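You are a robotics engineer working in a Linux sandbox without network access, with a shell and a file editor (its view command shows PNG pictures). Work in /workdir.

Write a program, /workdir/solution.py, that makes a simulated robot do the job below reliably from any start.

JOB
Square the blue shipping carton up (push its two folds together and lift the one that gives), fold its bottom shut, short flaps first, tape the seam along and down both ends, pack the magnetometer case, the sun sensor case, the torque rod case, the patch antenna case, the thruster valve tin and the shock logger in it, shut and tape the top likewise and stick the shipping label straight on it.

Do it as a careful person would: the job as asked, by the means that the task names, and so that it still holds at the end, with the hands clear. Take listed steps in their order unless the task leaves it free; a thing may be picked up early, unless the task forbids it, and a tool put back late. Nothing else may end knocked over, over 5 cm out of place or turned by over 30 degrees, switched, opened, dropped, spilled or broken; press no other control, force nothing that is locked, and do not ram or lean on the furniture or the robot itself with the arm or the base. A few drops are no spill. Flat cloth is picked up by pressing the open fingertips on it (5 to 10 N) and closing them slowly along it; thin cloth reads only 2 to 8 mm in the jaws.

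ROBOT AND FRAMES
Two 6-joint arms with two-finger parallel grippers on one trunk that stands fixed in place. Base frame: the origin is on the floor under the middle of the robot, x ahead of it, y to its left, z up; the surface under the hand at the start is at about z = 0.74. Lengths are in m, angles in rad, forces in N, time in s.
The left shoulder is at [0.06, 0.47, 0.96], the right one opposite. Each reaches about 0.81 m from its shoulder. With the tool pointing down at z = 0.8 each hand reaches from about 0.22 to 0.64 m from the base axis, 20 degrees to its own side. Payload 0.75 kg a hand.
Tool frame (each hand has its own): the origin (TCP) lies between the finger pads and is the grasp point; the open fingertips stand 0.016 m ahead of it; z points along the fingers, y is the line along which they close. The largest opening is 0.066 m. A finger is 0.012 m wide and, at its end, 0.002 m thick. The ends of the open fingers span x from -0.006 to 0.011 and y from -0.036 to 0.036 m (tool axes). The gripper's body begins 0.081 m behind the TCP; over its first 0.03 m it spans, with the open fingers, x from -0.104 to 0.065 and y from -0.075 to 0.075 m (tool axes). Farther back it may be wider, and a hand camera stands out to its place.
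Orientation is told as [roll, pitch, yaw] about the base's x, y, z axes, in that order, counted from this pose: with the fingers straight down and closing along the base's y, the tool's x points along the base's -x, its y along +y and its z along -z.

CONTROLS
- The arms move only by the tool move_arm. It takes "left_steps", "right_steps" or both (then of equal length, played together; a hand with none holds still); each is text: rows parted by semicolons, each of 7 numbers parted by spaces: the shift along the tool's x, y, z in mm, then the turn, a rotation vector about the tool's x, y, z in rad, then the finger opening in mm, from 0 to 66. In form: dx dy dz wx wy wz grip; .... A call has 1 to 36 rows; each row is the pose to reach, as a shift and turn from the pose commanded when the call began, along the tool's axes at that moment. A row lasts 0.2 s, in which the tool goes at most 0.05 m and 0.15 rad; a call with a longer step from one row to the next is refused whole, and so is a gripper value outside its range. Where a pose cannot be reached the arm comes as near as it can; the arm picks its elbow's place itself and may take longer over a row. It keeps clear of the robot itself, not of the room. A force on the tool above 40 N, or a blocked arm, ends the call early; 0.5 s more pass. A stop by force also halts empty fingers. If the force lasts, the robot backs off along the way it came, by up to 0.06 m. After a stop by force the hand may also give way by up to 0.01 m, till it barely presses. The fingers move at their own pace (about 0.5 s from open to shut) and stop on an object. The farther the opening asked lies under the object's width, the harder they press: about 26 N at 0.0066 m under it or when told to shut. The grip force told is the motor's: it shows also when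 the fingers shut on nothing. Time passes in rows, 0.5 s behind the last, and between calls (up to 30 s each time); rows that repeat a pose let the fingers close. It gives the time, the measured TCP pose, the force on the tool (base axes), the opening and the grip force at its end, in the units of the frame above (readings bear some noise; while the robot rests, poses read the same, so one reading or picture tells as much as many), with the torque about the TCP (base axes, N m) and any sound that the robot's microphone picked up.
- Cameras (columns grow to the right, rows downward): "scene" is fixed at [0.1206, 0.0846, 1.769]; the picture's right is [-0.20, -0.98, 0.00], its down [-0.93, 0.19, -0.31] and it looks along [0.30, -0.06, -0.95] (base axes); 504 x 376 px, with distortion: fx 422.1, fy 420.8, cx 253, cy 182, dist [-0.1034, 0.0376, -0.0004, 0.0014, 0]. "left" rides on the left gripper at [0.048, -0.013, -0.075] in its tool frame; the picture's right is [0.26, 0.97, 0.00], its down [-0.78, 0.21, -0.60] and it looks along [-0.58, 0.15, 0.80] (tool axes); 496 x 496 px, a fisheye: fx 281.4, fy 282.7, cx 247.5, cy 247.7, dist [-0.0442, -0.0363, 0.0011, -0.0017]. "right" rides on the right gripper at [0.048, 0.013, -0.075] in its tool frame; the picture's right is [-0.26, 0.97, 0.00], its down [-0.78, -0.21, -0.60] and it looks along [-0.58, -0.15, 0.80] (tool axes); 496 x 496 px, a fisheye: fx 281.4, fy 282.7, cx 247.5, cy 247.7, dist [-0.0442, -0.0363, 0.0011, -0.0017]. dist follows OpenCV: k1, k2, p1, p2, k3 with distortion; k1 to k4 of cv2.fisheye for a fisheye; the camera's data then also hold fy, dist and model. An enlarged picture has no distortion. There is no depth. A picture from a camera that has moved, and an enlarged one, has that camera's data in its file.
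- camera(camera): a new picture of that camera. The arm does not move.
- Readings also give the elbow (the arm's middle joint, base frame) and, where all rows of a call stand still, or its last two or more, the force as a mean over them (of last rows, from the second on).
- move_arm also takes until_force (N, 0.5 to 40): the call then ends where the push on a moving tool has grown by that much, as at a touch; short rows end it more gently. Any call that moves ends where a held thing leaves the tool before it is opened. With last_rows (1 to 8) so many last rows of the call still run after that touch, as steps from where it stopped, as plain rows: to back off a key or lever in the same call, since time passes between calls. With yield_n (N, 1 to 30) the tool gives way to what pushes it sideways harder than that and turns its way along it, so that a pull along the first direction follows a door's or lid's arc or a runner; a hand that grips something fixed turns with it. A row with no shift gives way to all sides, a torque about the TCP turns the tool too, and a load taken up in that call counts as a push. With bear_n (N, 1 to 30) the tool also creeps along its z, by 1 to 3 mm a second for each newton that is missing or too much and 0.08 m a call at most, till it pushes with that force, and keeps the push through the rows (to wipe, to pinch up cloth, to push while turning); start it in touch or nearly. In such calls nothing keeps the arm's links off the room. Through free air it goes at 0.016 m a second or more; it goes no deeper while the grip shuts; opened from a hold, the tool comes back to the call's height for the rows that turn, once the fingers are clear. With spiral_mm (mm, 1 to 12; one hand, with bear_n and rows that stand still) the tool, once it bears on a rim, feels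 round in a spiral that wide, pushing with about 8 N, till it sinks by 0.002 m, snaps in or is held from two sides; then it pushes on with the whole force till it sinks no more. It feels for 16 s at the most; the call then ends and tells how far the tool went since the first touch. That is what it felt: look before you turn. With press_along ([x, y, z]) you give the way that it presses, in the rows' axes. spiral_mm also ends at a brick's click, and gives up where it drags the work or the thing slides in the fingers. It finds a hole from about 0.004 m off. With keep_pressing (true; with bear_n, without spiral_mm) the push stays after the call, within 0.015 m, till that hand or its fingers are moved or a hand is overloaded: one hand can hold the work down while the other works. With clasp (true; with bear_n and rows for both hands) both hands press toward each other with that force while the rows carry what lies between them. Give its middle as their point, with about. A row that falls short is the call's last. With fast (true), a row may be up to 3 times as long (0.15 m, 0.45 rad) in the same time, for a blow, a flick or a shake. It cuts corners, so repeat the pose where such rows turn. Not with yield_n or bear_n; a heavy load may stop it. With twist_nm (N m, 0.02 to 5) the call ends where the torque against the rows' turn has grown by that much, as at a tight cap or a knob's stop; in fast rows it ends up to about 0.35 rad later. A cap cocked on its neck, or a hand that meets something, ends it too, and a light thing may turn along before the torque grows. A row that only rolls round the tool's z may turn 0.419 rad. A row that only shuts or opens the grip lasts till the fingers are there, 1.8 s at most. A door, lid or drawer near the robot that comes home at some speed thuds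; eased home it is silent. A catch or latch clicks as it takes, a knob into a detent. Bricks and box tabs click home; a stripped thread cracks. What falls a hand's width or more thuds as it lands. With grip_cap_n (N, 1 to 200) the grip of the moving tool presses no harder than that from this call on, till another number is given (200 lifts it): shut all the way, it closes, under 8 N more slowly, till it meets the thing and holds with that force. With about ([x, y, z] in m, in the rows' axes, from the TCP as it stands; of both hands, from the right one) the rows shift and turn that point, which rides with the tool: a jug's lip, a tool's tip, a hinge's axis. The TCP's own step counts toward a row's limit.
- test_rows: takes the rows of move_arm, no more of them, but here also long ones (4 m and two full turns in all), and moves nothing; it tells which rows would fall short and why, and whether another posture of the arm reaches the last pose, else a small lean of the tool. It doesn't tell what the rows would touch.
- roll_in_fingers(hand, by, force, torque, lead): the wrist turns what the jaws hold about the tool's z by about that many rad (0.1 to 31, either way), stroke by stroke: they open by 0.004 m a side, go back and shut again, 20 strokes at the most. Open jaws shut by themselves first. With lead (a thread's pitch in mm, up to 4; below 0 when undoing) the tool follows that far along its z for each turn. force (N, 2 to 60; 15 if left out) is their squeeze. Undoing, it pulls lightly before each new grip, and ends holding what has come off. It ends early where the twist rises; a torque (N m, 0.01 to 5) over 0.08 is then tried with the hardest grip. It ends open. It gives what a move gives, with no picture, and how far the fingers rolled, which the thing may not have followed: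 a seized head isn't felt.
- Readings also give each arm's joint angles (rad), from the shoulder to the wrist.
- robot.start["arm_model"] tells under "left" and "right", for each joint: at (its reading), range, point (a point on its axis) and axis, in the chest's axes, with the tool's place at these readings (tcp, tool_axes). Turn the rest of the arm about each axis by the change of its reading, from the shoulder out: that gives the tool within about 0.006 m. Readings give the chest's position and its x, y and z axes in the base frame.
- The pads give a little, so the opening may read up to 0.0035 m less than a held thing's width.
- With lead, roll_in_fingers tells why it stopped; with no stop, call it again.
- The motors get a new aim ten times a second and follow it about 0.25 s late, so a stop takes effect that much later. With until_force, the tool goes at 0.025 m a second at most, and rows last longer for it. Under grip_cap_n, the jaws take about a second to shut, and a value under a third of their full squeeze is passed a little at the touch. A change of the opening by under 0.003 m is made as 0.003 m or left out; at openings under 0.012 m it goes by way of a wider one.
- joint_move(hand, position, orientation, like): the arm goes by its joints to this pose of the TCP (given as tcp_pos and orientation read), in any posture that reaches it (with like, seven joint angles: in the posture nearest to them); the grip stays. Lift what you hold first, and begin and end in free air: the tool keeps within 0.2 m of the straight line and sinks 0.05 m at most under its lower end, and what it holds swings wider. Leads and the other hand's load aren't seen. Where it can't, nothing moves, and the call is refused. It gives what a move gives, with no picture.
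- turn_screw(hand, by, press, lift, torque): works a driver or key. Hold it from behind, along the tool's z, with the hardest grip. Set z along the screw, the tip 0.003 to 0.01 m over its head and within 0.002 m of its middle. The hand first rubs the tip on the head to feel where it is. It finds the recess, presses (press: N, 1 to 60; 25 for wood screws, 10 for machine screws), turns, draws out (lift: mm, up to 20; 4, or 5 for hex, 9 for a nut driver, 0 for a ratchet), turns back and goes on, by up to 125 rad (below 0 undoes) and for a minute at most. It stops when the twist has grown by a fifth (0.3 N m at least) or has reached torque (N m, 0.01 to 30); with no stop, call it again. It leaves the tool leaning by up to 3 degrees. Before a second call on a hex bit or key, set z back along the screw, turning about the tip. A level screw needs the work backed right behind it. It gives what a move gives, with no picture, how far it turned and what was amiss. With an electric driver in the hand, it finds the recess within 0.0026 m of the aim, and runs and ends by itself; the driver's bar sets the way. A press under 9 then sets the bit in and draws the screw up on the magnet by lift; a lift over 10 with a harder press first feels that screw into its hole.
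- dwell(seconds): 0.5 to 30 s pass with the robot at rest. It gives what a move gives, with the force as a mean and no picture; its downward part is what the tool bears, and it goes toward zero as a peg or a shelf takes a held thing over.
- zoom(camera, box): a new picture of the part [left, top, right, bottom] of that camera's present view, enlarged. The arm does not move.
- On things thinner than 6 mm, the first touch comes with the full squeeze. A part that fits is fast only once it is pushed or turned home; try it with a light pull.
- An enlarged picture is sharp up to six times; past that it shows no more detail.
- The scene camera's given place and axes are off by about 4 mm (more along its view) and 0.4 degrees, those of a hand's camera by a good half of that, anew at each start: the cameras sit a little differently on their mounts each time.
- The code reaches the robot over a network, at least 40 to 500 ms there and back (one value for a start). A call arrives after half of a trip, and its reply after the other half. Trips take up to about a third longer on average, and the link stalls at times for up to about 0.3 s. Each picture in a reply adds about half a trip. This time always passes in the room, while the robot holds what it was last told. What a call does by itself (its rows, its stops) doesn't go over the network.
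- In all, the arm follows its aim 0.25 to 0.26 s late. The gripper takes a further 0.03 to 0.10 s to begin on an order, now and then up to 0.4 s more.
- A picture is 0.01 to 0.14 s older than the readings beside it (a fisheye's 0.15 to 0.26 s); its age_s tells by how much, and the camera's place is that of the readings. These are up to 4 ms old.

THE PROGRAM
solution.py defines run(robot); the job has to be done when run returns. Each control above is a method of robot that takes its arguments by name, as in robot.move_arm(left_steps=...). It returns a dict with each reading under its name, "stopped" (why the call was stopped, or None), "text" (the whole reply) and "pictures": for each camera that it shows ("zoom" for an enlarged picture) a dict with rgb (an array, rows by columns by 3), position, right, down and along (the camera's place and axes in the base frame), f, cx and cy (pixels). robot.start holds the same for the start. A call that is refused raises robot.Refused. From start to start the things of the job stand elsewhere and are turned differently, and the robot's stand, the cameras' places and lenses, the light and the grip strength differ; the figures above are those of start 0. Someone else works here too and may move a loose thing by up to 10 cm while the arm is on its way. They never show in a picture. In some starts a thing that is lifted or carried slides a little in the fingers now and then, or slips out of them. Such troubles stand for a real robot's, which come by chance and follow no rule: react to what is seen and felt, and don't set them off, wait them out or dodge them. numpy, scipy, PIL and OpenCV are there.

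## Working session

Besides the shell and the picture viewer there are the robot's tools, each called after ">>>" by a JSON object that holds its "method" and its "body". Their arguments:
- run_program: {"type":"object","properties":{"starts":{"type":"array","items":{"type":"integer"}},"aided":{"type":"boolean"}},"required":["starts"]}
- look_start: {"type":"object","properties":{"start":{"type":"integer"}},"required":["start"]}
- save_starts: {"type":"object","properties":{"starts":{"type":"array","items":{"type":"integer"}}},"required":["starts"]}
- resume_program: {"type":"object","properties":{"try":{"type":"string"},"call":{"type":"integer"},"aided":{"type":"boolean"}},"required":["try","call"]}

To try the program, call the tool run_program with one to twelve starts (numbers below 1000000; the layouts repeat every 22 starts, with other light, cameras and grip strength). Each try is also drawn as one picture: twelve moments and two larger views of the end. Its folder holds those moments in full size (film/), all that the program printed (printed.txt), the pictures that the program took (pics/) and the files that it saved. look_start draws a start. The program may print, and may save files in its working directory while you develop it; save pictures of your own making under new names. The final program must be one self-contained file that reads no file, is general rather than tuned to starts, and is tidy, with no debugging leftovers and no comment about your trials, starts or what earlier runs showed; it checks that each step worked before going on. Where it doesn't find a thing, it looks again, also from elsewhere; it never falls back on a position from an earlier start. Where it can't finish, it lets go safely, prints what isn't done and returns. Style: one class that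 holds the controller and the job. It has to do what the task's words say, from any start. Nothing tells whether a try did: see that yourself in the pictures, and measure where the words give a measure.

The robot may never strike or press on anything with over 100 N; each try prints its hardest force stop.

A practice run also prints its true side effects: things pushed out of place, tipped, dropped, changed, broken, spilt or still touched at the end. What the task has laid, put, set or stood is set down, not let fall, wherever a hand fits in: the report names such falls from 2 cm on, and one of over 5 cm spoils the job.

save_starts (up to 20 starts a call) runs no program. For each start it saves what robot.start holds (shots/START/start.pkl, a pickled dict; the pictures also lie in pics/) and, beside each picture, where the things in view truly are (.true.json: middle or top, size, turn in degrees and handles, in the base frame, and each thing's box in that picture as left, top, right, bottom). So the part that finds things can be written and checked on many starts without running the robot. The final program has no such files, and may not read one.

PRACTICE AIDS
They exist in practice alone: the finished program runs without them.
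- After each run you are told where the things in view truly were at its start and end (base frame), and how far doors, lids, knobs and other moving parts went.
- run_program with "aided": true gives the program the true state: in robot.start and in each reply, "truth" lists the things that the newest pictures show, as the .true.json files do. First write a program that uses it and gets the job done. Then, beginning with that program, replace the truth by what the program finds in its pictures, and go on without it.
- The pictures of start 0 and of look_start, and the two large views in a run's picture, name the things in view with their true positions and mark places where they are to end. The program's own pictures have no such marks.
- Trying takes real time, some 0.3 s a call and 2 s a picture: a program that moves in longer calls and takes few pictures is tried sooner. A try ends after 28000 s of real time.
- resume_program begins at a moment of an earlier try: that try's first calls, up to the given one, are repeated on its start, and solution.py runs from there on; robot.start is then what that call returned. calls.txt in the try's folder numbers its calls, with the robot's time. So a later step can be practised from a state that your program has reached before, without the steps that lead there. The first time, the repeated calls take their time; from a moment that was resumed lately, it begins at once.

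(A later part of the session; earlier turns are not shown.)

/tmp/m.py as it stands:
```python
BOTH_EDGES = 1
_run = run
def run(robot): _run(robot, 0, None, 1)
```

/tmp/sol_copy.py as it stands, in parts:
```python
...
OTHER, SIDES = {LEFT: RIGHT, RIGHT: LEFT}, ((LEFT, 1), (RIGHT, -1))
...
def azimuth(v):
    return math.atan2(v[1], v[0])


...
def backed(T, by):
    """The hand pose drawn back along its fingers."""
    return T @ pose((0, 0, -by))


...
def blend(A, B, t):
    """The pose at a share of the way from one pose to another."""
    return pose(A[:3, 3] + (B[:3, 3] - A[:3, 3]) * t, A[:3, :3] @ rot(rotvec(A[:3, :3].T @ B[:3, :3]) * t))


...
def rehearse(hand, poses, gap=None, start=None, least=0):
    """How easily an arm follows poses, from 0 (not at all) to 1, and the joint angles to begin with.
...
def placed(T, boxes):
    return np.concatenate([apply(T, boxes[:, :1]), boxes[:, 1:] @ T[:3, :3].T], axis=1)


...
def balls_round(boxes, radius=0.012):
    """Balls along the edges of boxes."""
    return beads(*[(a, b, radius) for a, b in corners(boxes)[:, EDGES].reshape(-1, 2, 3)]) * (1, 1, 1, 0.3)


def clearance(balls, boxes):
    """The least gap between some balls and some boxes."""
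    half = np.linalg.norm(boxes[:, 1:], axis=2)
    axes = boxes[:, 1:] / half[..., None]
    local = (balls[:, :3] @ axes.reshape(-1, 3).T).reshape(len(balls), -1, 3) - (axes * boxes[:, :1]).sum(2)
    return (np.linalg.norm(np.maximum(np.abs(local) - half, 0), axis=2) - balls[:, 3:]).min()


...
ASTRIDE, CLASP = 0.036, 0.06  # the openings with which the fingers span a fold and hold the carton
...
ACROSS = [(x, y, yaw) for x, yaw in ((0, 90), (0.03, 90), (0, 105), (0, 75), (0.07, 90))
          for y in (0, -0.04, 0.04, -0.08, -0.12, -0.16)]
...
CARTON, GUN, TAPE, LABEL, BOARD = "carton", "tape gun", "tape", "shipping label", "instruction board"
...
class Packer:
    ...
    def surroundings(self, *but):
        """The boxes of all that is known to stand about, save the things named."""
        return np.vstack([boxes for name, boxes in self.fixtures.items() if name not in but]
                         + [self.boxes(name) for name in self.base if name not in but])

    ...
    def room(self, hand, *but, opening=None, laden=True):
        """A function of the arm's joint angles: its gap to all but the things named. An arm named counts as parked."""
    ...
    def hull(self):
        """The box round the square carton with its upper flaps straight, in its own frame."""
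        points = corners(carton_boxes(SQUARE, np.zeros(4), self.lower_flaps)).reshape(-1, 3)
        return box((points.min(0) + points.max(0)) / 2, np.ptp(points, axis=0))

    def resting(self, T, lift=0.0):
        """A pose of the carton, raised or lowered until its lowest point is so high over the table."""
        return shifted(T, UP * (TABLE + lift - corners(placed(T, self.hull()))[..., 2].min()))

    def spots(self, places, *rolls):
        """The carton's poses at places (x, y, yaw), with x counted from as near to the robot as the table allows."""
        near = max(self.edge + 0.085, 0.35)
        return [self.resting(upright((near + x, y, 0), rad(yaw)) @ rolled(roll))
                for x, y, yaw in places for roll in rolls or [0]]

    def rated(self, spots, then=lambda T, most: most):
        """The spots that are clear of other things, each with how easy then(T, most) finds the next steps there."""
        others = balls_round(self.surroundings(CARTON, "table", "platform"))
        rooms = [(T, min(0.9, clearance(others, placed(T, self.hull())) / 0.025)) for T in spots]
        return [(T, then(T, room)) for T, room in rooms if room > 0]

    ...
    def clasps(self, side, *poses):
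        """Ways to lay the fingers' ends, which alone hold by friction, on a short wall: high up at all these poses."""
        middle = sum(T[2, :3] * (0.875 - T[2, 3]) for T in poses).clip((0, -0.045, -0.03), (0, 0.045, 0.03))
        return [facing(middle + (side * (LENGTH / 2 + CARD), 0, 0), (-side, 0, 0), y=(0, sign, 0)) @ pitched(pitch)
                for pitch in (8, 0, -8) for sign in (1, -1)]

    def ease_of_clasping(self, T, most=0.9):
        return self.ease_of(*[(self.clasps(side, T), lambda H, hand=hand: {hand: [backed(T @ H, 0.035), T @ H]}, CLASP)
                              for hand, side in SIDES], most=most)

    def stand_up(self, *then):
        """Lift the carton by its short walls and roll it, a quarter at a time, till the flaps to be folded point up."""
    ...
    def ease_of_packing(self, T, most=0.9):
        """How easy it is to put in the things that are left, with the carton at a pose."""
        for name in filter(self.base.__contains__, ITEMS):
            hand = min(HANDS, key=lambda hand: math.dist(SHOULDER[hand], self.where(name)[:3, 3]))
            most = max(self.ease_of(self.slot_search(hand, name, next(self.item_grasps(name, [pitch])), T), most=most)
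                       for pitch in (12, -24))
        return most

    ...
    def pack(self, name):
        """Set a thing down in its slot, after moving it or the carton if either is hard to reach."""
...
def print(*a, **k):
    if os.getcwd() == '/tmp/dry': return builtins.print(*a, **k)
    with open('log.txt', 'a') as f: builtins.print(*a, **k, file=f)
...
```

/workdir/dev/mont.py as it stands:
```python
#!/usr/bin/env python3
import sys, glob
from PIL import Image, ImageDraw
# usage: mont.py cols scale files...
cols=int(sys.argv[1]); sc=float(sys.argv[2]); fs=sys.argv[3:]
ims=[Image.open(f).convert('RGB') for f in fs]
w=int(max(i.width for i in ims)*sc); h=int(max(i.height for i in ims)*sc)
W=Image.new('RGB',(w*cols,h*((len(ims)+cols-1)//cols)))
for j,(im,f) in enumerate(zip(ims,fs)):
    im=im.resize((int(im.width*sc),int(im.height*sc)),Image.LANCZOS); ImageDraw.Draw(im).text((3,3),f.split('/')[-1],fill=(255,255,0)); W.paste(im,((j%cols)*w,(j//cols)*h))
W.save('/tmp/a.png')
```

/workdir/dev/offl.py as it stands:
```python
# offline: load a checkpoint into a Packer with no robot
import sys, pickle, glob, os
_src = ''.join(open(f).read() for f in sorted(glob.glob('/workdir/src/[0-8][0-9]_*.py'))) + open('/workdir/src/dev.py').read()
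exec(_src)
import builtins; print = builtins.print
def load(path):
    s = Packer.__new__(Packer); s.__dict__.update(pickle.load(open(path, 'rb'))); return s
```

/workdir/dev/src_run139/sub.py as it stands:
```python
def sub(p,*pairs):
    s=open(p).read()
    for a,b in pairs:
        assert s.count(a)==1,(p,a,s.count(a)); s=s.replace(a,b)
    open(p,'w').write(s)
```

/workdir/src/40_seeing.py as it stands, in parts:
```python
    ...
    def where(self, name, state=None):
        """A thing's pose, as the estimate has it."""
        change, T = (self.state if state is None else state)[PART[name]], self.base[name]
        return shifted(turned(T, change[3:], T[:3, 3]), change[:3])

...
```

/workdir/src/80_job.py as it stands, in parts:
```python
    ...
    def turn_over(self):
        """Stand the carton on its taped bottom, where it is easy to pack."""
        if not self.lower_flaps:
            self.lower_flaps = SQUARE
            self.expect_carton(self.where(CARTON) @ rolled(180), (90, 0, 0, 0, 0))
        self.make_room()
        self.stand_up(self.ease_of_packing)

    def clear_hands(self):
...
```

```bash
cd /workdir/src; cat 70_pack.py; grep -n "ACROSS\|ASLANT\|^CLASP" 00_head.py 05_shapes.py; grep -n "def rehearse" -A40 *.py | head -70
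```

```text
    # ------------------------------------------------------------ packing

    def item_grasps(self, name, pitches):
        """Ways (hand pose in the thing's frame, width, pitch) to take a thing from the table by two of its sides.

        The hand rolls only so far that its upper finger still gets well below the thing's top.
        """
        T = self.where(name)
        edges = [edge for edge in self.boxes(name)[:, 1:].reshape(-1, 3)
                 if abs(edge[2]) < 0.002 and 0.009 < math.hypot(*edge) < 0.029]
        for side, pitch, edge, sign in itertools.product((0, 1, -1), pitches, edges, (1, -1)):
            width = 2 * math.hypot(*edge)
            roll = side * min(12, math.degrees((2 * (T[2, 3] - TABLE) - 0.014) / (width + 0.011)))
            H = facing((*T[:2, 3], 0), -UP, y=edge * sign) @ rolled(roll) @ pitched(pitch)
            ends = apply(H, [(x, y * (width / 2 + 0.011), 0) for x in (-0.006, 0.011) for y in (-1, 1)])
            yield inverse(T) @ shifted(H, UP * (TABLE + 0.004 - ends[:, 2].min())), width, pitch

    def best_grasp(self, name, then=lambda hand, grasp: 1):
        """The easiest (ease, hand, grasp, joint angles over it); then(hand, grasp) tells how easy it is to go on."""
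        T, best = self.where(name), (0,)

        def path(grasp):
            H = T @ grasp[0]
            return {hand: [backed(H, 0.085), H, shifted(backed(H, 0.03), UP * 0.03)]}

        hands = sorted(HANDS, key=lambda hand: math.dist(SHOULDER[hand], T[:3, 3]))
        for hand, pitch in itertools.product(hands, PITCHES):
            grasps = list(self.item_grasps(name, [pitch]))
            try:
                grasp, q = self.easiest("take the " + name, grasps, path, name, "table", least=1.2 * best[0], most=0.7,
                                        opening=grasps[0][1] + 0.018)
            except Failed:
                continue
            ease = min(self.ease, then(hand, grasp))
            if ease > 1.2 * best[0]:
                best = ease, hand, grasp, q[hand]
        return best

    def glide(self, hand, path, speed, slack=0.008):
        """Lead a hand along a path. Tells whether nothing holds it back at the end."""
        return (self.move({hand: path}, speed, rest=1) and np.linalg.norm(self.lag(hand)) < slack
                and self.reading[hand + "_force"][2] < 18)

    def pick(self, name, *then):
        """Take a thing up from the table. Gives the hand that holds it, and the grasp."""
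        chosen = []

        def plan():
            ease, *chosen[:] = self.best_grasp(name, *then)
            if not ease:
                raise Failed(f"there is no room to take the {name}")
            self.park(OTHER[chosen[0]])
            return {chosen[0]: (chosen[2], chosen[1][1] + 0.018)}

        self.approach(name, plan)
        hand, (hold, width, _), _ = chosen
        H = self.where(name) @ hold
        if not (self.glide(hand, [backed(H, 0.035), backed(H, 0.012)], 0.07)
                and self.glide(hand, shifted(H, -self.lag(hand)), 0.03)):
            raise Failed(f"the fingers don't get round the {name}")
        self.set_grip({hand: 0})
        if abs(self.gap(hand) - width) > 0.006:
            raise Failed(f"the {name} isn't between the fingers")
        self.hold(hand, name, hold)
        self.move({hand: [shifted(H, UP * 0.012), shifted(backed(H, 0.03), UP * 0.03)]}, 0.05)
        return chosen[:2]

    def put(self, hand, name, path, q):
        """Take what a hand holds down a path, set it on what it meets in the last stretch, and go back the same way.

        Gives the thing's pose, once the hand's camera has shown that it, and not bare card, is there.
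        """
        self.travel(hand, q)
        if not self.glide(hand, path[1:-1], 0.07, 0.012):
            raise Failed(f"something is in the way of the {name}")
        for t in (0.35, 0.7, 1):
            if not self.glide(hand, blend(path[-2], path[-1], t), 0.03):
                break
        T = self.at(hand) @ inverse(self.holds[name])
        self.let_go(hand, self.gap(hand) + 0.013)
        self.move({hand: path[-2]}, 0.07)
        top = apply(T, circle(UP * ITEMS[name][2] / 2, 0.012))
        bare = self.looks_like(CARTON, top, hand, 0.05).mean() > 0.85
        self.move({hand: path[-3::-1]}, 0.07)
        if bare:
            self.expect(name, T)
            self.fallen.add(name)
            raise Failed(f"the {name} isn't where it was set down")
        return T

    def draw_nearer(self, name):
        """Draw a thing toward a shoulder, with the fingertips pressed on its top, if there is room for that.

        They press just beyond its middle or, if that is too far, as near to its edge as won't tip it. A hand that has
        to lean far is shut and rolled, so that the rubber still touches.
        """
        chosen = []

        def shift(hand, turn):
            return rot(UP * rad(turn)) @ unit((SHOULDER[hand] - self.where(name)[:3, 3]) * (1, 1, 0)) * 0.09

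        def path(choice):
            far, (hand, turn), (tilt, roll), swivel = choice
            by, boxes = shift(hand, turn), self.boxes(name)
            spare = np.maximum(np.linalg.norm(boxes[0, 1:], axis=1) - 0.017, 0.001)
            nearer = 1 / (np.abs(unit(boxes[0, 1:]) @ unit(by)) / spare).max() if far else -0.006
            spot = vec(*boxes[0, 0, :2], corners(boxes)[..., 2].max()) + unit(by) * nearer
            corner = pose(R=rot(UP * rad(roll))) @ pose((-0.011, 0, 0))
            first, last = [pointing(p, -unit(shift(hand, swivel)), tilt, x=-UP) @ corner
                           for p, tilt in ((spot, tilt), (spot + by, min(tilt, 35)))]
            return {hand: [shifted(backed(first, 0.04), UP * 0.04), shifted(first, UP * 0.008), first, last,
                           shifted(last, UP * 0.05)]}

        def plan():
            balls, others = balls_round(self.boxes(name)), self.surroundings(name, "table")
            ways = [(hand, turn) for turn in (0, 25, -25, 50, -50) for hand in HANDS
                    if min(clearance(balls + (*shift(hand, turn) * t, 0), others) for t in (0.3, 0.6, 1)) > 0.003]
            leans = (30, 0), (40, 0), (48, 65), (48, -65), (55, 65), (55, -65)
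            choices = itertools.product((False, True), ways, leans, (0, 25, -25))
            chosen[:] = self.easiest("", choices, path, name, opening=0.012, least=0.17, most=0.45)
            self.park(*[hand for hand in HANDS if hand not in chosen[1]])
            return {hand: (q, 0 if chosen[0][2][1] else 0.012) for hand, q in chosen[1].items()}

        try:
            self.approach(name, plan)
        except Failed:
            return
        (hand, (_, over, first, last, away)), = path(chosen[0]).items()
        self.move({hand: over}, 0.06)
        self.move({hand: [self.pressing(hand, H, -UP * 7) for H in (first, last)] + [away]}, 0.03)
        self.expect(name, shifted(self.where(name), shift(*chosen[0][1])))
        self.park(hand)
        self.check_place(name)

    def set_aside(self, name, ease):
        """Move a thing to where it is out of the way and easy to reach, if ease() is low and that can be done."""
        if name in self.fallen:
            self.check_place(name)
        for _ in range(3):
            if ease() < 0.3 and self.best_grasp(name)[0] < 0.3:
                self.draw_nearer(name)
        if ease() < 0.3 and self.best_grasp(name)[0]:
            self.put_aside(self.pick(name)[0])

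    def put_aside(self, hand):
        """Set what a hand holds down on a free place that is easy to reach."""
        name = self.holding[hand]
        T, hold = self.taken_from[name], self.holds[name]
        taken = np.vstack([self.surroundings("table", "platform"), self.work_space()])

        def path(choice):
            place, turn = choice
            H = turned(T @ hold, UP * turn, T[:3, 3])
            H = shifted(H, place - T[:3, 3] - UP * 0.001)
            return {hand: [shifted(backed(H, 0.03), UP * 0.04), shifted(H, UP * 0.02), H]}

        places = [p for p in level_grid((self.edge + 0.07, -0.6), (0.6, 0.6), 0.025, T[2, 3]).reshape(-1, 3)
                  if 0.3 < math.dist(p[:2], SHOULDER[hand][:2]) < 0.53]
        places.sort(key=lambda p: math.dist(p, T[:3, 3]) - 8 * min(clearance(vec(*p, 0)[None], taken), 0.085))
        lying = azimuth((T @ hold)[:3, 0])
        choices = [(p, azimuth(SHOULDER[hand] - p) - lying + rad(turn)) for p in places[:12] for turn in (0, 60, -60)]
        choice, q = self.easiest("set down the " + name, choices, path, "table", most=0.6)
        self.expect(name, resting_on(self.put(hand, name, path(choice)[hand], q[hand]), T))
        self.park(hand)
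        self.check_place(name)

    def work_space(self, longer=0.07, wider=0.11, ahead=0.02):
        """Where the carton is going to stand, with a margin."""
        x, y = self.spots(ACROSS)[0][:2, 3]
        return box((x + ahead, y, TABLE), (WIDTH + wider, LENGTH + longer, 0.4))

    def make_room(self):
        """Clear the carton's place, and bring in what would be hard to reach once it stands there."""
        def ease():
            carton, self.fixtures[CARTON] = self.base.pop(CARTON), self.work_space(0.04, 0.04, 0)
            ease = self.best_grasp(name)[0]
            self.base[CARTON] = carton
            del self.fixtures[CARTON]
            return ease * (clearance(balls_round(self.boxes(name)), self.work_space()) > 0)

        self.look_round()
        for name in ITEMS:
            if not self.attempt(self.set_aside, name, ease):
                self.clear_hands()

    def slot_search(self, hand, name, grasp, T):
        """Ways for a held thing into its slot.

        The gripper's rail is nearly as wide as the carton. So the hand leans to the slot, and keeps each end of the
        rail away from its flap while that end passes the rim.
        """
        (x, y), (hold, width, own) = SLOTS[name], grasp
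        ends = carton_boxes(SQUARE, np.zeros(4), SQUARE)[[3, 4, 9, 10]]
        body = np.vstack([finger_balls(width + 0.013), PALM])

        def path(choice):
            sign, pitch, lean = choice
            roll = math.degrees(math.asin(y / (0.112 * math.cos(rad(pitch)))))
            R = rolled(roll) @ facing((0, 0, 0), -UP, y=(0, sign, 0)) @ pitched(pitch)
            thing = corners(placed(R @ inverse(hold), SHAPES[name])).reshape(-1, 3)
            low = shifted(R, vec(x, y, FLOOR - thing[:, 2].min()) - thing.mean(0) * (1, 1, 0))
            to_rim = HINGE[0] + FLAP - np.sort(apply(low, RAIL)[:, 2].reshape(2, 2, 2).min(axis=(0, 2)))
            first, second = [shifted(low, (0, aside * np.sign(y), up))
                             for aside, up in zip((0.005, -0.008), to_rim + (-0.005, 0.008))]
            high = turned(first, (0, rad(lean) * (1 if hand == LEFT else -1), 0), first[:3, 3])
            high = shifted(high, (-0.3 * x, 0, 0.215 - to_rim[0]))
            return [high, blend(high, first, 0.5), first, second, shifted(low, UP * 0.04), low]

        def margin(choice):
            return min(clearance(np.c_[apply(H, body[:, :3]), body[:, 3]], ends) for H in path(choice))

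        pitches = [own + more for more in (0, 6, -6, 12, -12, 18, -18, 24, -24)
                   if -37 < own + more < 31 and ITEMS[name][0] * abs(more) < 1.5]
        choices = ((sign, pitch, lean) for least, most in ((0.011, 1), (0.004, 0.011)) for pitch in pitches
                   for lean in (0, 15, 30) for sign in (1, -1) if least < margin((sign, pitch, lean)) <= most)
        return choices, lambda choice: {hand: [T @ H for H in path(choice)]}, width

    def ease_of_packing(self, T, most=0.9):
        """How easy it is to put in the things that are left, with the carton at a pose."""
        for name in filter(self.base.__contains__, ITEMS):
            hand = min(HANDS, key=lambda hand: math.dist(SHOULDER[hand], self.where(name)[:3, 3]))
            most = max(self.ease_of(self.slot_search(hand, name, next(self.item_grasps(name, [pitch])), T), most=most)
                       for pitch in (12, -24))
        return most

    def fell_in(self, name):
        """Tells whether a thing that slipped out of the hand went into the carton."""
        def over_carton(margin):
            place = apply(inverse(self.where(CARTON)), self.where(name)[:3, 3])
            return (np.abs(place[:2]) < vec(LENGTH, WIDTH) / 2 + margin).all()

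        likely = over_carton(0.05)
        try:
            self.check_place(name)
        except Failed:
            if likely:
                return True
            raise
        return over_carton(0)

    def pack(self, name):
        """Set a thing down in its slot, after moving it or the carton if either is hard to reach."""
        def ease(hand, grasp):
            return self.ease_of(self.slot_search(hand, name, grasp, self.where(CARTON)), most=0.7)

        if name in self.fallen and self.fell_in(name):
            del self.base[name]
            return
        self.check_place(name)
        if self.best_grasp(name, ease)[0] < 0.3:
            self.see_carton()
            if self.ease_of_packing(self.where(CARTON)) < 0.3:
                self.park(*HANDS)
                self.slide_open(ACROSS, self.ease_of_packing)
            self.set_aside(name, lambda: self.best_grasp(name, ease)[0])
        hand, grasp = self.pick(name, ease)
        self.see_carton()
        choices, path, _ = self.slot_search(hand, name, grasp, self.where(CARTON))
        choice, q = self.easiest("pack the " + name, choices, path, CARTON, most=0.7, laden=False)
        self.put(hand, name, path(choice)[hand], q[hand])
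05_shapes.py:89:ACROSS = [(x, y, yaw) for x, yaw in ((0, 90), (0.03, 90), (0, 105), (0, 75), (0.07, 90))
05_shapes.py:91:ASLANT = [(x, y, yaw)
00_head.py:192:def rehearse(hand, poses, gap=None, start=None, least=0):
00_head.py-193-    """How easily an arm follows poses, from 0 (not at all) to 1, and the joint angles to begin with.
00_head.py-194-
00_head.py-195-    What counts is the least of its room in the joints, its spare reach, the bend of its wrist and its gap to things.
00_head.py-196-    """
00_head.py-197-    best, steps = (0, None), [(poses[0], True)]
00_head.py-198-    for A, B in zip(poses, poses[1:]):
00_head.py-199-        parts = 1 + int(np.dot(apart(A, B), (16, 4)))
00_head.py-200-        steps += [(blend(A, B, k / parts), False) for k in range(1, parts)] + [(B, True)]
00_head.py-201-    for q in postures(hand, poses[0]) if start is None else [start]:
00_head.py-202-        first, ease = q, 1 - 0.01 * np.abs(q[3::2]).sum()
00_head.py-203-        for T, key in steps:
00_head.py-204-            q = solve(hand, T, q)
00_head.py-205-            if q is None:
00_head.py-206-                break
00_head.py-207-            ease = min(ease, joint_room(q) / 0.3, spare_reach(hand, T) / 0.04, q[4] * np.sign(first[4]) / 0.25,
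00_head.py-208-                       gap(q) / 0.02 if gap and key else 1)
00_head.py-209-            if ease <= max(best[0], least):
00_head.py-210-                break
00_head.py-211-        else:
00_head.py-212-            best = ease, first
00_head.py-213-    return best
00_head.py-214-
00_head.py-215-
00_head.py-216-def drag(hand, q, side, load):
00_head.py-217-    """How far each motor's aim has to lead its joint to bear the arm's weight and a load, and to beat friction."""
00_head.py-218-    T, points, axes = chain(hand, q)
00_head.py-219-    masses = (((points[1] + points[2]) / 2, 1.2, 2), ((points[2] + points[3]) / 2, 0.9, 3), (points[3], 0.5, 4),
00_head.py-220-              (apply(T, (-0.01, 0, 0.08 - HAND)), 0.9, 6))
00_head.py-221-    weight = sum((np.cross(at - points, -9.81 * mass * UP) * axes).sum(1) * (np.arange(6) < borne_by)
00_head.py-222-                 for at, mass, borne_by in masses)
00_head.py-223-    carried = (np.cross(apply(T, load[1]) - points, -9.81 * load[0] * UP) * axes).sum(1)
00_head.py-224-    friction = vec(2.7, 10 + 0.85 * abs(weight[1]) + 2.5 * abs(carried[1]), 9.6, 3.2, 4.8, 3.6)
00_head.py-225-    return (friction * side - vec(0, 2.3, 1.4, 11, 6, 0) * weight) / 1000 - vec(0, 0.0049, 0.0105, 0, 0, 0) * carried
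```

```bash
cd /workdir; cat > /tmp/t.py <<'E'
exec(open('/workdir/dev/offl.py').read())
s=load('runs/142_start145/s7.pkl')
print(s.edge)
for n in s.base: print(n, np.round(s.where(n)[:3,3],3), round(math.degrees(azimuth(s.where(n)[:3,0]))))
sp=s.spots(ACROSS)
others = balls_round(s.surroundings(CARTON, "table", "platform"))
for T in sp:
    print(np.round(T[:3,3],3), round(math.degrees(azimuth(T[:3,0]))), round(clearance(others, placed(T, s.hull())),3), round(s.ease_of_packing(T,0.9),2), round(s.ease_of_clasping(T),2))
E
python3 /tmp/t.py
```

```text
0.24400000000000008
instruction board [ 0.713 -0.199  0.742] 0
torque rod case [ 0.599 -0.213  0.754] 81
patch antenna case [ 0.597 -0.081  0.751] 156
thruster valve tin [0.548 0.229 0.756] 0
shock logger [0.466 0.223 0.75 ] 51
shipping label [ 0.686 -0.548  0.815] 0
magnetometer case [0.336 0.25  0.754] -39
sun sensor case [0.389 0.347 0.753] -20
tape gun [ 0.43  -0.568  0.769] 6
carton [0.354 0.    0.828] 89
[0.35  0.    0.792] 90 0.065 0.57 0
[ 0.35  -0.04   0.792] 90 0.104 0 0.24
[0.35  0.04  0.792] 90 0.03 0.32 0
[ 0.35  -0.08   0.792] 90 0.119 0 0.7
[ 0.35  -0.12   0.792] 90 0.119 0 0.9
[ 0.35  -0.16   0.792] 90 0.119 0 0.9
[0.38  0.    0.792] 90 0.061 0.23 0
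[ 0.38  -0.04   0.792] 90 0.089 0 0.24
[0.38  0.04  0.792] 90 0.021 0 0.16
[ 0.38  -0.08   0.792] 90 0.089 0 0.86
[ 0.38  -0.12   0.792] 90 0.089 0 0.9
[ 0.38  -0.16   0.792] 90 0.089 0 0.9
[0.35  0.    0.792] 105 0.068 0.58 0.18
[ 0.35  -0.04   0.792] 105 0.098 0 0.73
[0.35  0.04  0.792] 105 0.034 0.09 0
[ 0.35  -0.08   0.792] 105 0.108 0 0.9
[ 0.35  -0.12   0.792] 105 0.112 0 0.9
[ 0.35  -0.16   0.792] 105 0.107 0 0.9
[0.35  0.    0.792] 75 0.073 0.49 0.54
[ 0.35  -0.04   0.792] 75 0.111 0 0.64
[0.35  0.04  0.792] 75 0.034 0.52 0.57
[ 0.35  -0.08   0.792] 75 0.115 0 0.9
[ 0.35  -0.12   0.792] 75 0.105 0 0.9
[ 0.35  -0.16   0.792] 75 0.094 0 0.78
[0.42  0.    0.792] 90 0.049 0 0.53
[ 0.42  -0.04   0.792] 90 0.049 0 0.57
[0.42  0.04  0.792] 90 0.021 0 0.4
[ 0.42  -0.08   0.792] 90 0.049 0 0.89
[ 0.42  -0.12   0.792] 90 0.049 0 0.9
[ 0.42  -0.16   0.792] 90 0.049 0 0.9
```

```bash
cd /workdir; cat > /tmp/t.py <<'E'
exec(open('/workdir/dev/offl.py').read())
s=load('runs/142_start145/s7.pkl')
start=s.resting(s.where(CARTON)); print(np.round(start,3))
spots=s.rated(s.spots(ACROSS), s.ease_of_packing)
lift=0.04; back=0.035
others = balls_round(s.surroundings(CARTON, "table", "platform"))
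for goal,r in spots:
    if r<=0: continue
    between = [s.resting(blend(start, goal, t), lift) for t in np.linspace(0, 1, 9)]
    steps=[start, *between, s.resting(goal, min(lift, 0.006)), goal]
    print(np.round(goal[:3,3],3), round(math.degrees(azimuth(goal[:3,0]))), r, min(clearance(others, placed(T, s.hull())) for T in steps[3:]))
    for hand, side in SIDES:
        gap=s.room(hand,*HANDS,CARTON,opening=CLASP)
        for g in s.clasps(side, start, goal):
            poses=[T@g for T in steps[:1] + steps[1:-2:2] + steps[-1:]]
            P=[backed(poses[0], back), *poses, backed(poses[-1], back)]
            e,q=rehearse(hand,P,gap); e2,q2=rehearse(hand,P)
            print('   ',hand, np.round(poses[0][:3,3],3), np.round(poses[-1][:3,3],3), round(e,2), round(e2,2), None if q2 is None else np.round(q2,1))
    break
E
python3 /tmp/t.py
```

```text
[[ 0.023 -0.     1.     0.354]
 [ 1.     0.    -0.023  0.   ]
 [ 0.     1.     0.     0.828]
 [ 0.     0.     0.     1.   ]]
[0.35  0.    0.792] 90 0.5650643369605006 0.06500247645531206
    left [0.386 0.123 0.874] [0.305 0.124 0.822] 0 0.92 [-0.3  0.7  2.2 -2.   1.5 -1.8]
    left [0.386 0.123 0.874] [0.305 0.124 0.822] 0 0.96 [-0.3  0.7  1.9  1.5 -1.5 -2. ]
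    left [0.386 0.123 0.874] [0.305 0.124 0.822] 0 0.96 [-0.3  0.7  2.1 -1.8  1.5 -1.9]
    left [0.386 0.123 0.874] [0.305 0.124 0.822] 0 0.89 [-0.3  0.7  2.1  1.3 -1.5 -1.9]
    left [0.386 0.123 0.874] [0.305 0.124 0.822] 0 0.96 [-0.3  0.7  1.9 -1.7  1.5 -2. ]
    left [0.386 0.123 0.874] [0.305 0.124 0.822] 0 0.35 [-0.3  0.7  2.2  1.2 -1.5 -1.8]
    right [ 0.381 -0.124  0.874] [ 0.305 -0.124  0.822] 0.97 0.97 [ 0.3  0.7  2.  -1.4 -1.5  2. ]
    right [ 0.381 -0.124  0.874] [ 0.305 -0.124  0.822] 0 0.92 [0.3 0.6 2.3 2.1 1.5 1.8]
    right [ 0.381 -0.124  0.874] [ 0.305 -0.124  0.822] 0.66 0.89 [ 0.3  0.7  2.1 -1.3 -1.5  1.9]
    right [ 0.381 -0.124  0.874] [ 0.305 -0.124  0.822] 0 0.96 [0.3 0.7 2.1 1.9 1.5 1.9]
    right [ 0.381 -0.124  0.874] [ 0.305 -0.124  0.822] 0 0.35 [ 0.3  0.6  2.3 -1.1 -1.5  1.8]
    right [ 0.381 -0.124  0.874] [ 0.305 -0.124  0.822] 0 0.96 [0.3 0.7 2.  1.7 1.5 2. ]
```

```bash
cd /workdir/src; cat yr.py y.py mk.sh; PYTHONPATH=. python3 - <<'E'
from sub import sub
sub('80_job.py',('''        """Stand the carton on its taped bottom, where it is easy to pack."""
''','''        """Stand the carton on its taped bottom, if possible where it is easy to pack."""
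'''),('''        self.stand_up(self.ease_of_packing)
''','''        self.stand_up(lambda T, most: max(min(most, 0.25), self.ease_of_packing(T, most)))
'''))
E
echo "MORE = 8" > /tmp/m.py; ./mk.sh y.py yr.py /tmp/m.py
```

```text
_run = run
def run(robot):
    for f in sorted(glob.glob('/workdir/runs/*/s[0-9]*.pkl'))[::-1]:
        d = pickle.load(open(f, 'rb'))
        if 'last' in d and np.allclose(d['last'][1:], np.r_[robot.start['left_tcp_pos'], robot.start['right_tcp_pos']], atol=0.002) and -1 < robot.start['time'] - d['last'][0] < 12:
            k = int(re.search(r's(\d+).pkl', f).group(1)); return _run(robot, k + 1, 's%d' % k, k + MORE)
    builtins.print('no checkpoint')
def run(robot, first=0, load=None, last=99):
    def go(s):
        for i, (words, *step) in list(enumerate(s.steps()))[first:last + 1]:
            print('==', i, words); ok = s.attempt(*step); s.told(); s.checkpoint('s%d' % i)
            if not ok:
                print('NOT DONE', words); builtins.print('NOT DONE', words)
                if step[0] != s.return_gun: break
            if i in (4, 6, 7, 15): T = s.where(CARTON); print('NOTE %.2f,%.2f,%d' % (*T[:2, 3], round(math.degrees(azimuth(T[:3, 0])))), '')
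            if i == 13: s.park(*HANDS)
            if i in (6, 13, 15, 18): s.shot('p%02d' % i, SCENE, s.where(CARTON)[:3, 3] + UP * 0.04, 0.17)
        s.attempt(s.clear_hands)
    stages(robot, go, load=load)
#!/bin/bash
cd /workdir/src; cat [0-8][0-9]_*.py dev.py tr.py "$@" > ../solution.py
```

>>> {"method": "resume_program", "body": {"try": "142_start145", "call": 271}}

```text
start 145: the program ran to its end; ended at 1674 s after 321 calls; force stops 0; side effects: none; picture: runs/143_start145/film.png
truly, at the start (base frame, m): magnetometer case middle [0.44, 0.094, 0.754], turned -1.0 degrees; blue shipping carton inside top [0.375, -0.145, 0.828], turned -90.0 degrees; sun sensor case middle [0.282, 0.02, 0.753], turned 94.0 degrees; torque rod case middle [0.677, -0.176, 0.754], turned 80.0 degrees; patch antenna case middle [0.598, -0.082, 0.751], turned 155.0 degrees; thruster valve tin middle [0.552, 0.23, 0.756], turned 157.0 degrees; shock logger middle [0.469, 0.225, 0.75], turned 51.0 degrees; shipping label middle [0.685, -0.55, 0.815], turned -90.0 degrees; blue shipping carton back wall middle [0.42, -0.315, 0.752], turned to 178.0 degrees (shut 90.0, open 0.0); blue shipping carton back bottom flap middle [0.326, -0.315, 0.752], turned to 0.0 degrees (shut 90.0, open 0.0); blue shipping carton back top flap middle [0.514, -0.315, 0.752], turned to 0.0 degrees (shut 90.0, open 0.0); blue shipping carton left wall middle [0.42, -0.11, 0.749], turned to 2.0 degrees (shut 90.0, open 0.0); blue shipping carton left bottom flap middle [0.33, -0.11, 0.749], turned to 0.0 degrees (shut 90.0, open 0.0); blue shipping carton front bottom flap middle [0.326, -0.145, 0.742], turned to 0.0 degrees (shut 90.0, open 0.0); blue shipping carton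 front top flap middle [0.514, -0.145, 0.742], turned to 0.0 degrees (shut 90.0, open 0.0); blue shipping carton left top flap middle [0.51, -0.11, 0.749], turned to 0.0 degrees (shut 90.0, open 0.0)
truly, at the end (base frame, m): blue shipping carton middle [0.39, -0.024, 0.792], turned -31.0 degrees; magnetometer case middle [0.428, -0.106, 0.761], turned -35.0 degrees; blue shipping carton inside top [0.345, -0.099, 0.748], turned -31.0 degrees; sun sensor case middle [0.364, -0.062, 0.758], turned -32.0 degrees; patch antenna case middle [0.294, -0.025, 0.758], turned -122.0 degrees; thruster valve tin middle [0.316, -0.128, 0.759], turned -7.0 degrees; shock logger middle [0.258, -0.087, 0.757], turned -33.0 degrees; shipping label middle [0.685, -0.55, 0.815], turned -90.0 degrees; red tape gun middle [0.427, -0.568, 0.769], turned 6.0 degrees
truly, parts that move: blue shipping carton back wall turns from 90 (shut) to 0 (open) degrees: 178 at the start, 45 to 178 on the way, 89.2 at the end; blue shipping carton back bottom flap turns from 90 (shut) to 0 (open) degrees: 0 at the start, -0.6 to 90.3 on the way, 90 at the end; blue shipping carton back top flap turns from 90 (shut) to 0 (open) degrees: 0 at the start, -2.1 to 90.3 on the way, 89.9 at the end; blue shipping carton left wall turns from 90 (shut) to 0 (open) degrees: 2 at the start, 2 to 135 on the way, 90.8 at the end; blue shipping carton left bottom flap turns from 90 (shut) to 0 (open) degrees: 0 at the start, 0 to 148.1 on the way, 89.8 at the end; blue shipping carton front bottom flap turns from 90 (shut) to 0 (open) degrees: 0 at the start, 0 to 90.3 on the way, 90 at the end; blue shipping carton front top flap turns from 90 (shut) to 0 (open) degrees: 0 at the start, -0.8 to 90.3 on the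 way, 90.3 at the end; blue shipping carton left top flap turns from 90 (shut) to 0 (open) degrees: 0 at the start, 0 to 143.6 on the way, 90 at the end
```

```bash
cd /workdir; grep -v "fit \|easiest\| mv " runs/143_start145/log.txt | cut -c1-200 | head -40; ls runs/143_start145/p*.png; python3 dev/mont.py 2 1 runs/143_start145/p13.png runs/143_start145/p15.png
```

```text
from /workdir/runs/142_start145/s6.pkl
== go
== 7 turn the carton over
   why ['T', 0.055, 0] right 
   why ['T', 0.055, 0] right 
   why ['T', 0.055, 0] right 
   why ['T', 0.055, -12] right 
   why ['T', 0.055, -12] right {'room': (0.16), 'reach': (0.01), 'bend': (1.29), 'gap': ((0.028), 'carton', 0), 'lost': 1} || {'room': 9, 'reach': 9, 'bend': 9, 'gap': (9, ''), 'lost': 0}
   why ['T', 0.055, -12] right 
  UPPER 0 expected 0 [0.0, 0.08]
  UPPER 1 expected 1 [0.0, 0.0]
 truth None 
checkpoint s7 call 332
NOTE 0.35,-0.05,91 
== 8 pack the magnetometer case
  LIKE 350 carton left 0.03
 truth None 
checkpoint s8 call 351
== 9 pack the sun sensor case
  LIKE 369 carton left 0.00
 truth None 
checkpoint s9 call 370
== 10 pack the torque rod case
  LIKE 389 carton right 0.39
 truth None 
checkpoint s10 call 390
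== 11 pack the patch antenna case
  LIKE 409 carton right 0.08
 truth None 
checkpoint s11 call 410
== 12 pack the thruster valve tin
  LIKE 429 carton left 0.00
 truth None 
checkpoint s12 call 430
== 13 pack the shock logger
  LIKE 468 carton left 0.00
 truth None 
checkpoint s13 call 469
== 14 shut and tape the top
      <539 rip>
runs/143_start145/p13.pngTraceback (most recent call last):
  File "/workdir/dev/mont.py", line 6, in <module>
    ims=[Image.open(f).convert('RGB') for f in fs]
         ~~~~~~~~~~^^^
    fp = builtins.open(filename, "rb")
FileNotFoundError: [Errno 2] No such file or directory: 'runs/143_start145/p15.png'
```

View /tmp/a.png

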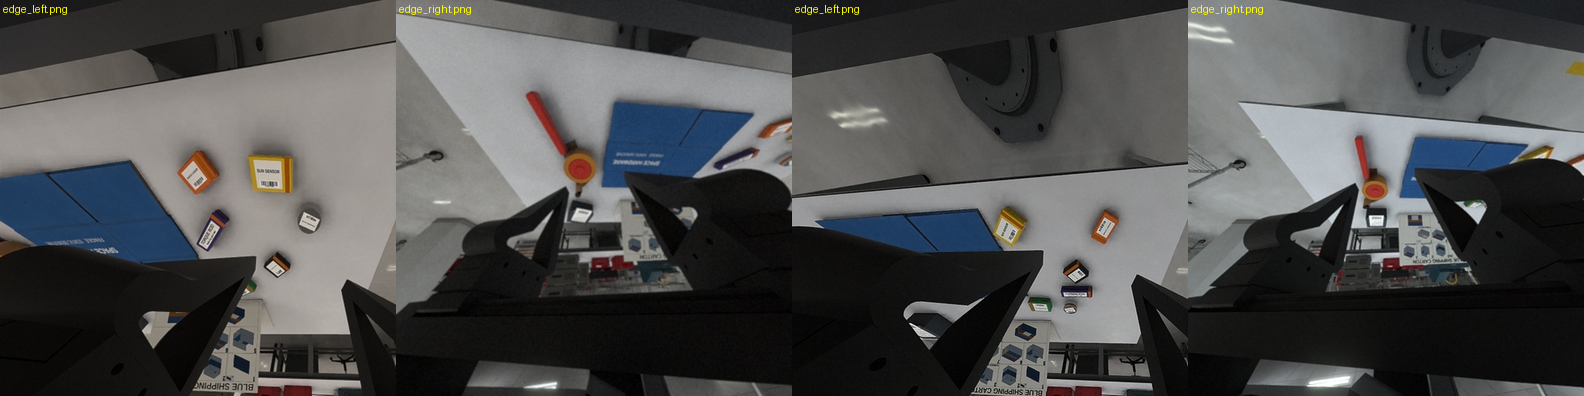

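```bash
cd /workdir; python3 dev/mont.py 3 0.8 runs/143_start145/p13.png runs/142_start144/p13.png runs/142_start148/p13.png; grep -n "checkpoint s12" -A45 runs/143_start145/log.txt | cut -c1-170 | grep -v "why" | head -60
```

```text
176:checkpoint s12 call 430
177-== 13 pack the shock logger
178-  [431] fit shock scene 1.00 [0.467 0.225 0.75 ] 51.4  
179-  [432] fit carton scene 0.84 [ 0.352 -0.04   0.792] 91.3 [88.  1.  1.  0.  1.] 
180-  easiest take the shock logger ['T', 0.036, -45] {'l': (0.91, [-0.1, 0.9, 1.1, -0.7, 1.6, 2.2])}
181-  [435] fit shock scene 0.99 [0.468 0.225 0.75 ] 51.0  
182-  [435] fit tape scene 0.83 [ 0.431 -0.568  0.769] 6.3  
183-  easiest hold the carton T {'l': (0.97, [-0.8, 0.6, 1.1, -0.3, 1.3, -2.3])}
184-  easiest hold the carton T {'r': (0.99, [0.9, 0.0, 1.9, 0.3, 0.9, -0.8])}
185-  [439] fit carton left 1.00 [ 0.351 -0.043  0.792] 91.2 [88.  1.  2. -0.  1.] [ 0.7 -0.6  0.5 -1.8 -0.1 -1.3]
186-  [441] fit carton right 0.86 [ 0.352 -0.042  0.792] 91.2 [88.  1.  2. -0.  0.] [ 0.2 -0.1 -0.1 -0.3 -0.1 -1.9]
187-[442] t=1227 mv | l [0.437 0.021 0.903] e[-1 -1  2] F[-6  6  0] g39.8 | r [ 0.266 -0.108  0.901] e[ 0 -1  0] F[0 0 2] g39.8
188-[443] t=1228 mv | l [0.439 0.018 0.897] e[ 1 -1  3] F[-2  2  2] g39.8 | r [ 0.266 -0.105  0.893] e[-1 -1  0] F[1 0 2] g39.8
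189-[445] t=1233 mv | l [0.435 0.098 0.896] e[-1 -2  0] F[ 5 -6 -2] g2.4/33 | r [ 0.262 -0.021  0.894] e[-1 -1 -2] F[-4 -5 -3] g2.4/33
190-[446] t=1235 mv | l [0.436 0.099 0.896] e[ 0 -1  2] F[ 0  0 12] g2.4/33 | r [ 0.262 -0.02   0.892] e[-1  0 -1] F[1 0 2] g2.4/33
191-[448] t=1239 mv | l [0.438 0.12  0.947] e[ 1 -1  0] F[ 0  1 -4] g40.5 | r [ 0.263 -0.039  0.948] e[1 1 0] F[ 0  0 -3] g40.5
192-  [451] fit carton scene 0.91 [0.347 0.041 0.792] 90.4 [88. -0.  2.  0.  2.] 
193-  easiest take the shock logger ['T', 0.036, 12] {'l': (0.99, [-0.4, 0.6, 1.4, -0.2, 1.2, -1.2])}
194-  [454] fit shock left 1.00 [0.465 0.226 0.75 ] 51.1  [ 0.7 -0.1  0.7 -1.6 -0.2 -1.3]
195-[455] t=1262 mv | l [0.467 0.226 0.758] e[ 0 -1  1] F[1 0 2] g54.4 | r [ 0.15 -0.61  1.04] e[ 0  1 -3] F[ 1 -2  1] g40.5
196-[456] t=1264 mv | l [0.465 0.227 0.746] e[0 0 1] F[1 0 1] g54.4 | r [ 0.15 -0.61  1.04] e[-1  1 -3] F[ 1 -2  0] g40.5
197-[458] t=1268 mv | l [0.471 0.231 0.805] e[1 0 0] F[ 0  0 -4] g35.0/33 | r [ 0.15 -0.61  1.04] e[-1  1 -3] F[ 2 -2  1] g40.5
198-  [459] fit carton scene 0.92 [0.347 0.041 0.792] 90.3 [88.  0.  2.  0.  2.] 
199-  easiest pack the shock logger [-1, 24, 15] {'l': (0.99, [-0.9, 0.6, 1.0, -0.1, 1.9, 0.7])}
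200-[461] t=1279 mv | l [0.315 0.121 0.804] e[ 0 -1  1] F[ 1 -1  2] g35.0/33 | r [ 0.15 -0.61  1.04] e[-1  1 -2] F[ 0 -1  0] g40.5
201-[462] t=1280 mv | l [0.315 0.122 0.79 ] e[0 0 1] F[ 2 -1  1] g35.0/33 | r [ 0.15 -0.61  1.04] e[-1  1 -2] F[ 0 -2 -1] g40.5
202-[463] t=1282 mv | l [0.313 0.123 0.775] e[-2  1 -1] F[-1  2  2] g35.0/33 | r [ 0.15 -0.61  1.04] e[-1  1 -2] F[ 1 -1  0] g40.5
203-[464] t=1284 mv | l [0.313 0.123 0.765] e[-3  1  2] F[-1  4  5] g35.0/34 | r [ 0.15 -0.61  1.04] e[-1  1 -2] F[ 0 -1  1] g40.5
204-[466] t=1287 mv | l [0.315 0.119 0.803] e[ 0 -3  0] F[ 0  0 -2] g47.9 | r [ 0.15 -0.61  1.04] e[-1  2 -2] F[ 1 -1  2] g40.5
205-  LIKE 468 carton left 0.00
206-[469] t=1293 mv | l [0.311 0.097 0.973] e[ 1 -1  0] F[-1 -1 -3] g47.9 | r [ 0.149 -0.61   1.041] e[-1  2 -2] F[ 1 -1  0] g40.5
207- truth None 
208-checkpoint s13 call 469
209-== 14 shut and tape the top
210-  [472] fit carton scene 0.87 [0.347 0.041 0.792] 90.3 [88.  0.  2.  0.  2.] 
211-  easiest fold the short flaps 0 {'l': (0.98, [-0.3, 0.1, 2.3, -1.1, 0.8, 0.5])}
212-  easiest fold the short flaps 0 {'r': (0.99, [0.6, 0.2, 2.1, 1.1, 0.7, -0.3])}
213-  [476] fit carton left 0.91 [0.348 0.042 0.792] 89.9 [88.  0.  2.  1.  2.] [ 0.6 -0.5  0.5 -1.7 -0.1 -1.3]
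214-  [478] fit carton right 0.89 [0.35  0.042 0.792] 90.3 [88.  0.  2.  2.  2.] [ 0.2 -0.  -0.2 -0.3 -0.4 -2. ]
215-[479] t=1319 mv | l [0.348 0.159 0.782] e[ 2 -3  4] F[ 2 -3  7] g60.5 | r [ 0.352 -0.072  0.786] e[ 4  8 12] F[2 6 9] g61.5/4
216-[481] t=1337 mv | l [0.349 0.142 0.831] e[ 0  2 -2] F[-1  2 -4] g60.2 | r [ 0.351 -0.057  0.829] e[ 1  0 -4] F[ 0 -2 -5] g58.1
217-[482] t=1340 mv | l [0.35  0.153 0.92 ] e[ 1 -1 -1] F[-1  0 -4] g59.8 | r [ 0.352 -0.068  0.919] e[1 1 0] F[ 0  0 -4] g60.9
218-  [485] fit carton scene 0.96 [0.347 0.042 0.792] 90.9 [88. -0. 85.  0. 85.] 
219-  [486] fit tape scene 0.77 [ 0.43  -0.568  0.769] 6.6  
220-  easiest hold the carton T {'l': (0.99, [-0.6, 0.4, 1.4, -0.3, 1.2, 1.0])}
221-  easiest hold the carton T {'r': (0.99, [1.1, 0.2, 1.6, 0.2, 1.0, -0.6])}
```

View /tmp/a.png

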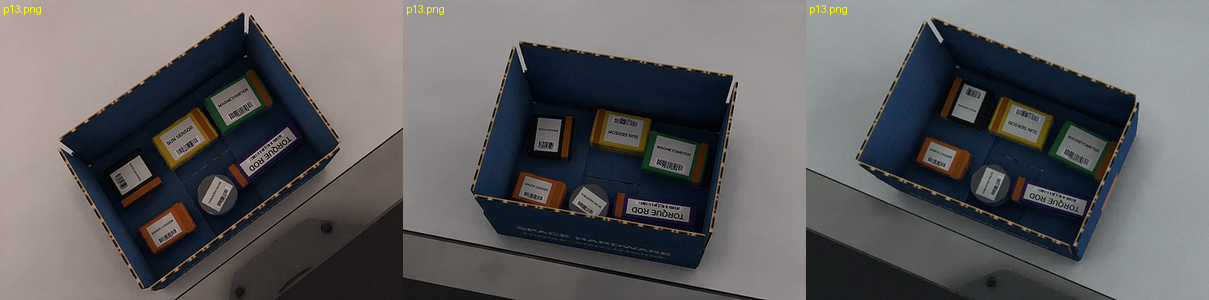

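```bash
cd /workdir/src; ./mk.sh y.py; cp -r /workdir/src /workdir/dev/src_run143
```

```text
(no output)
```

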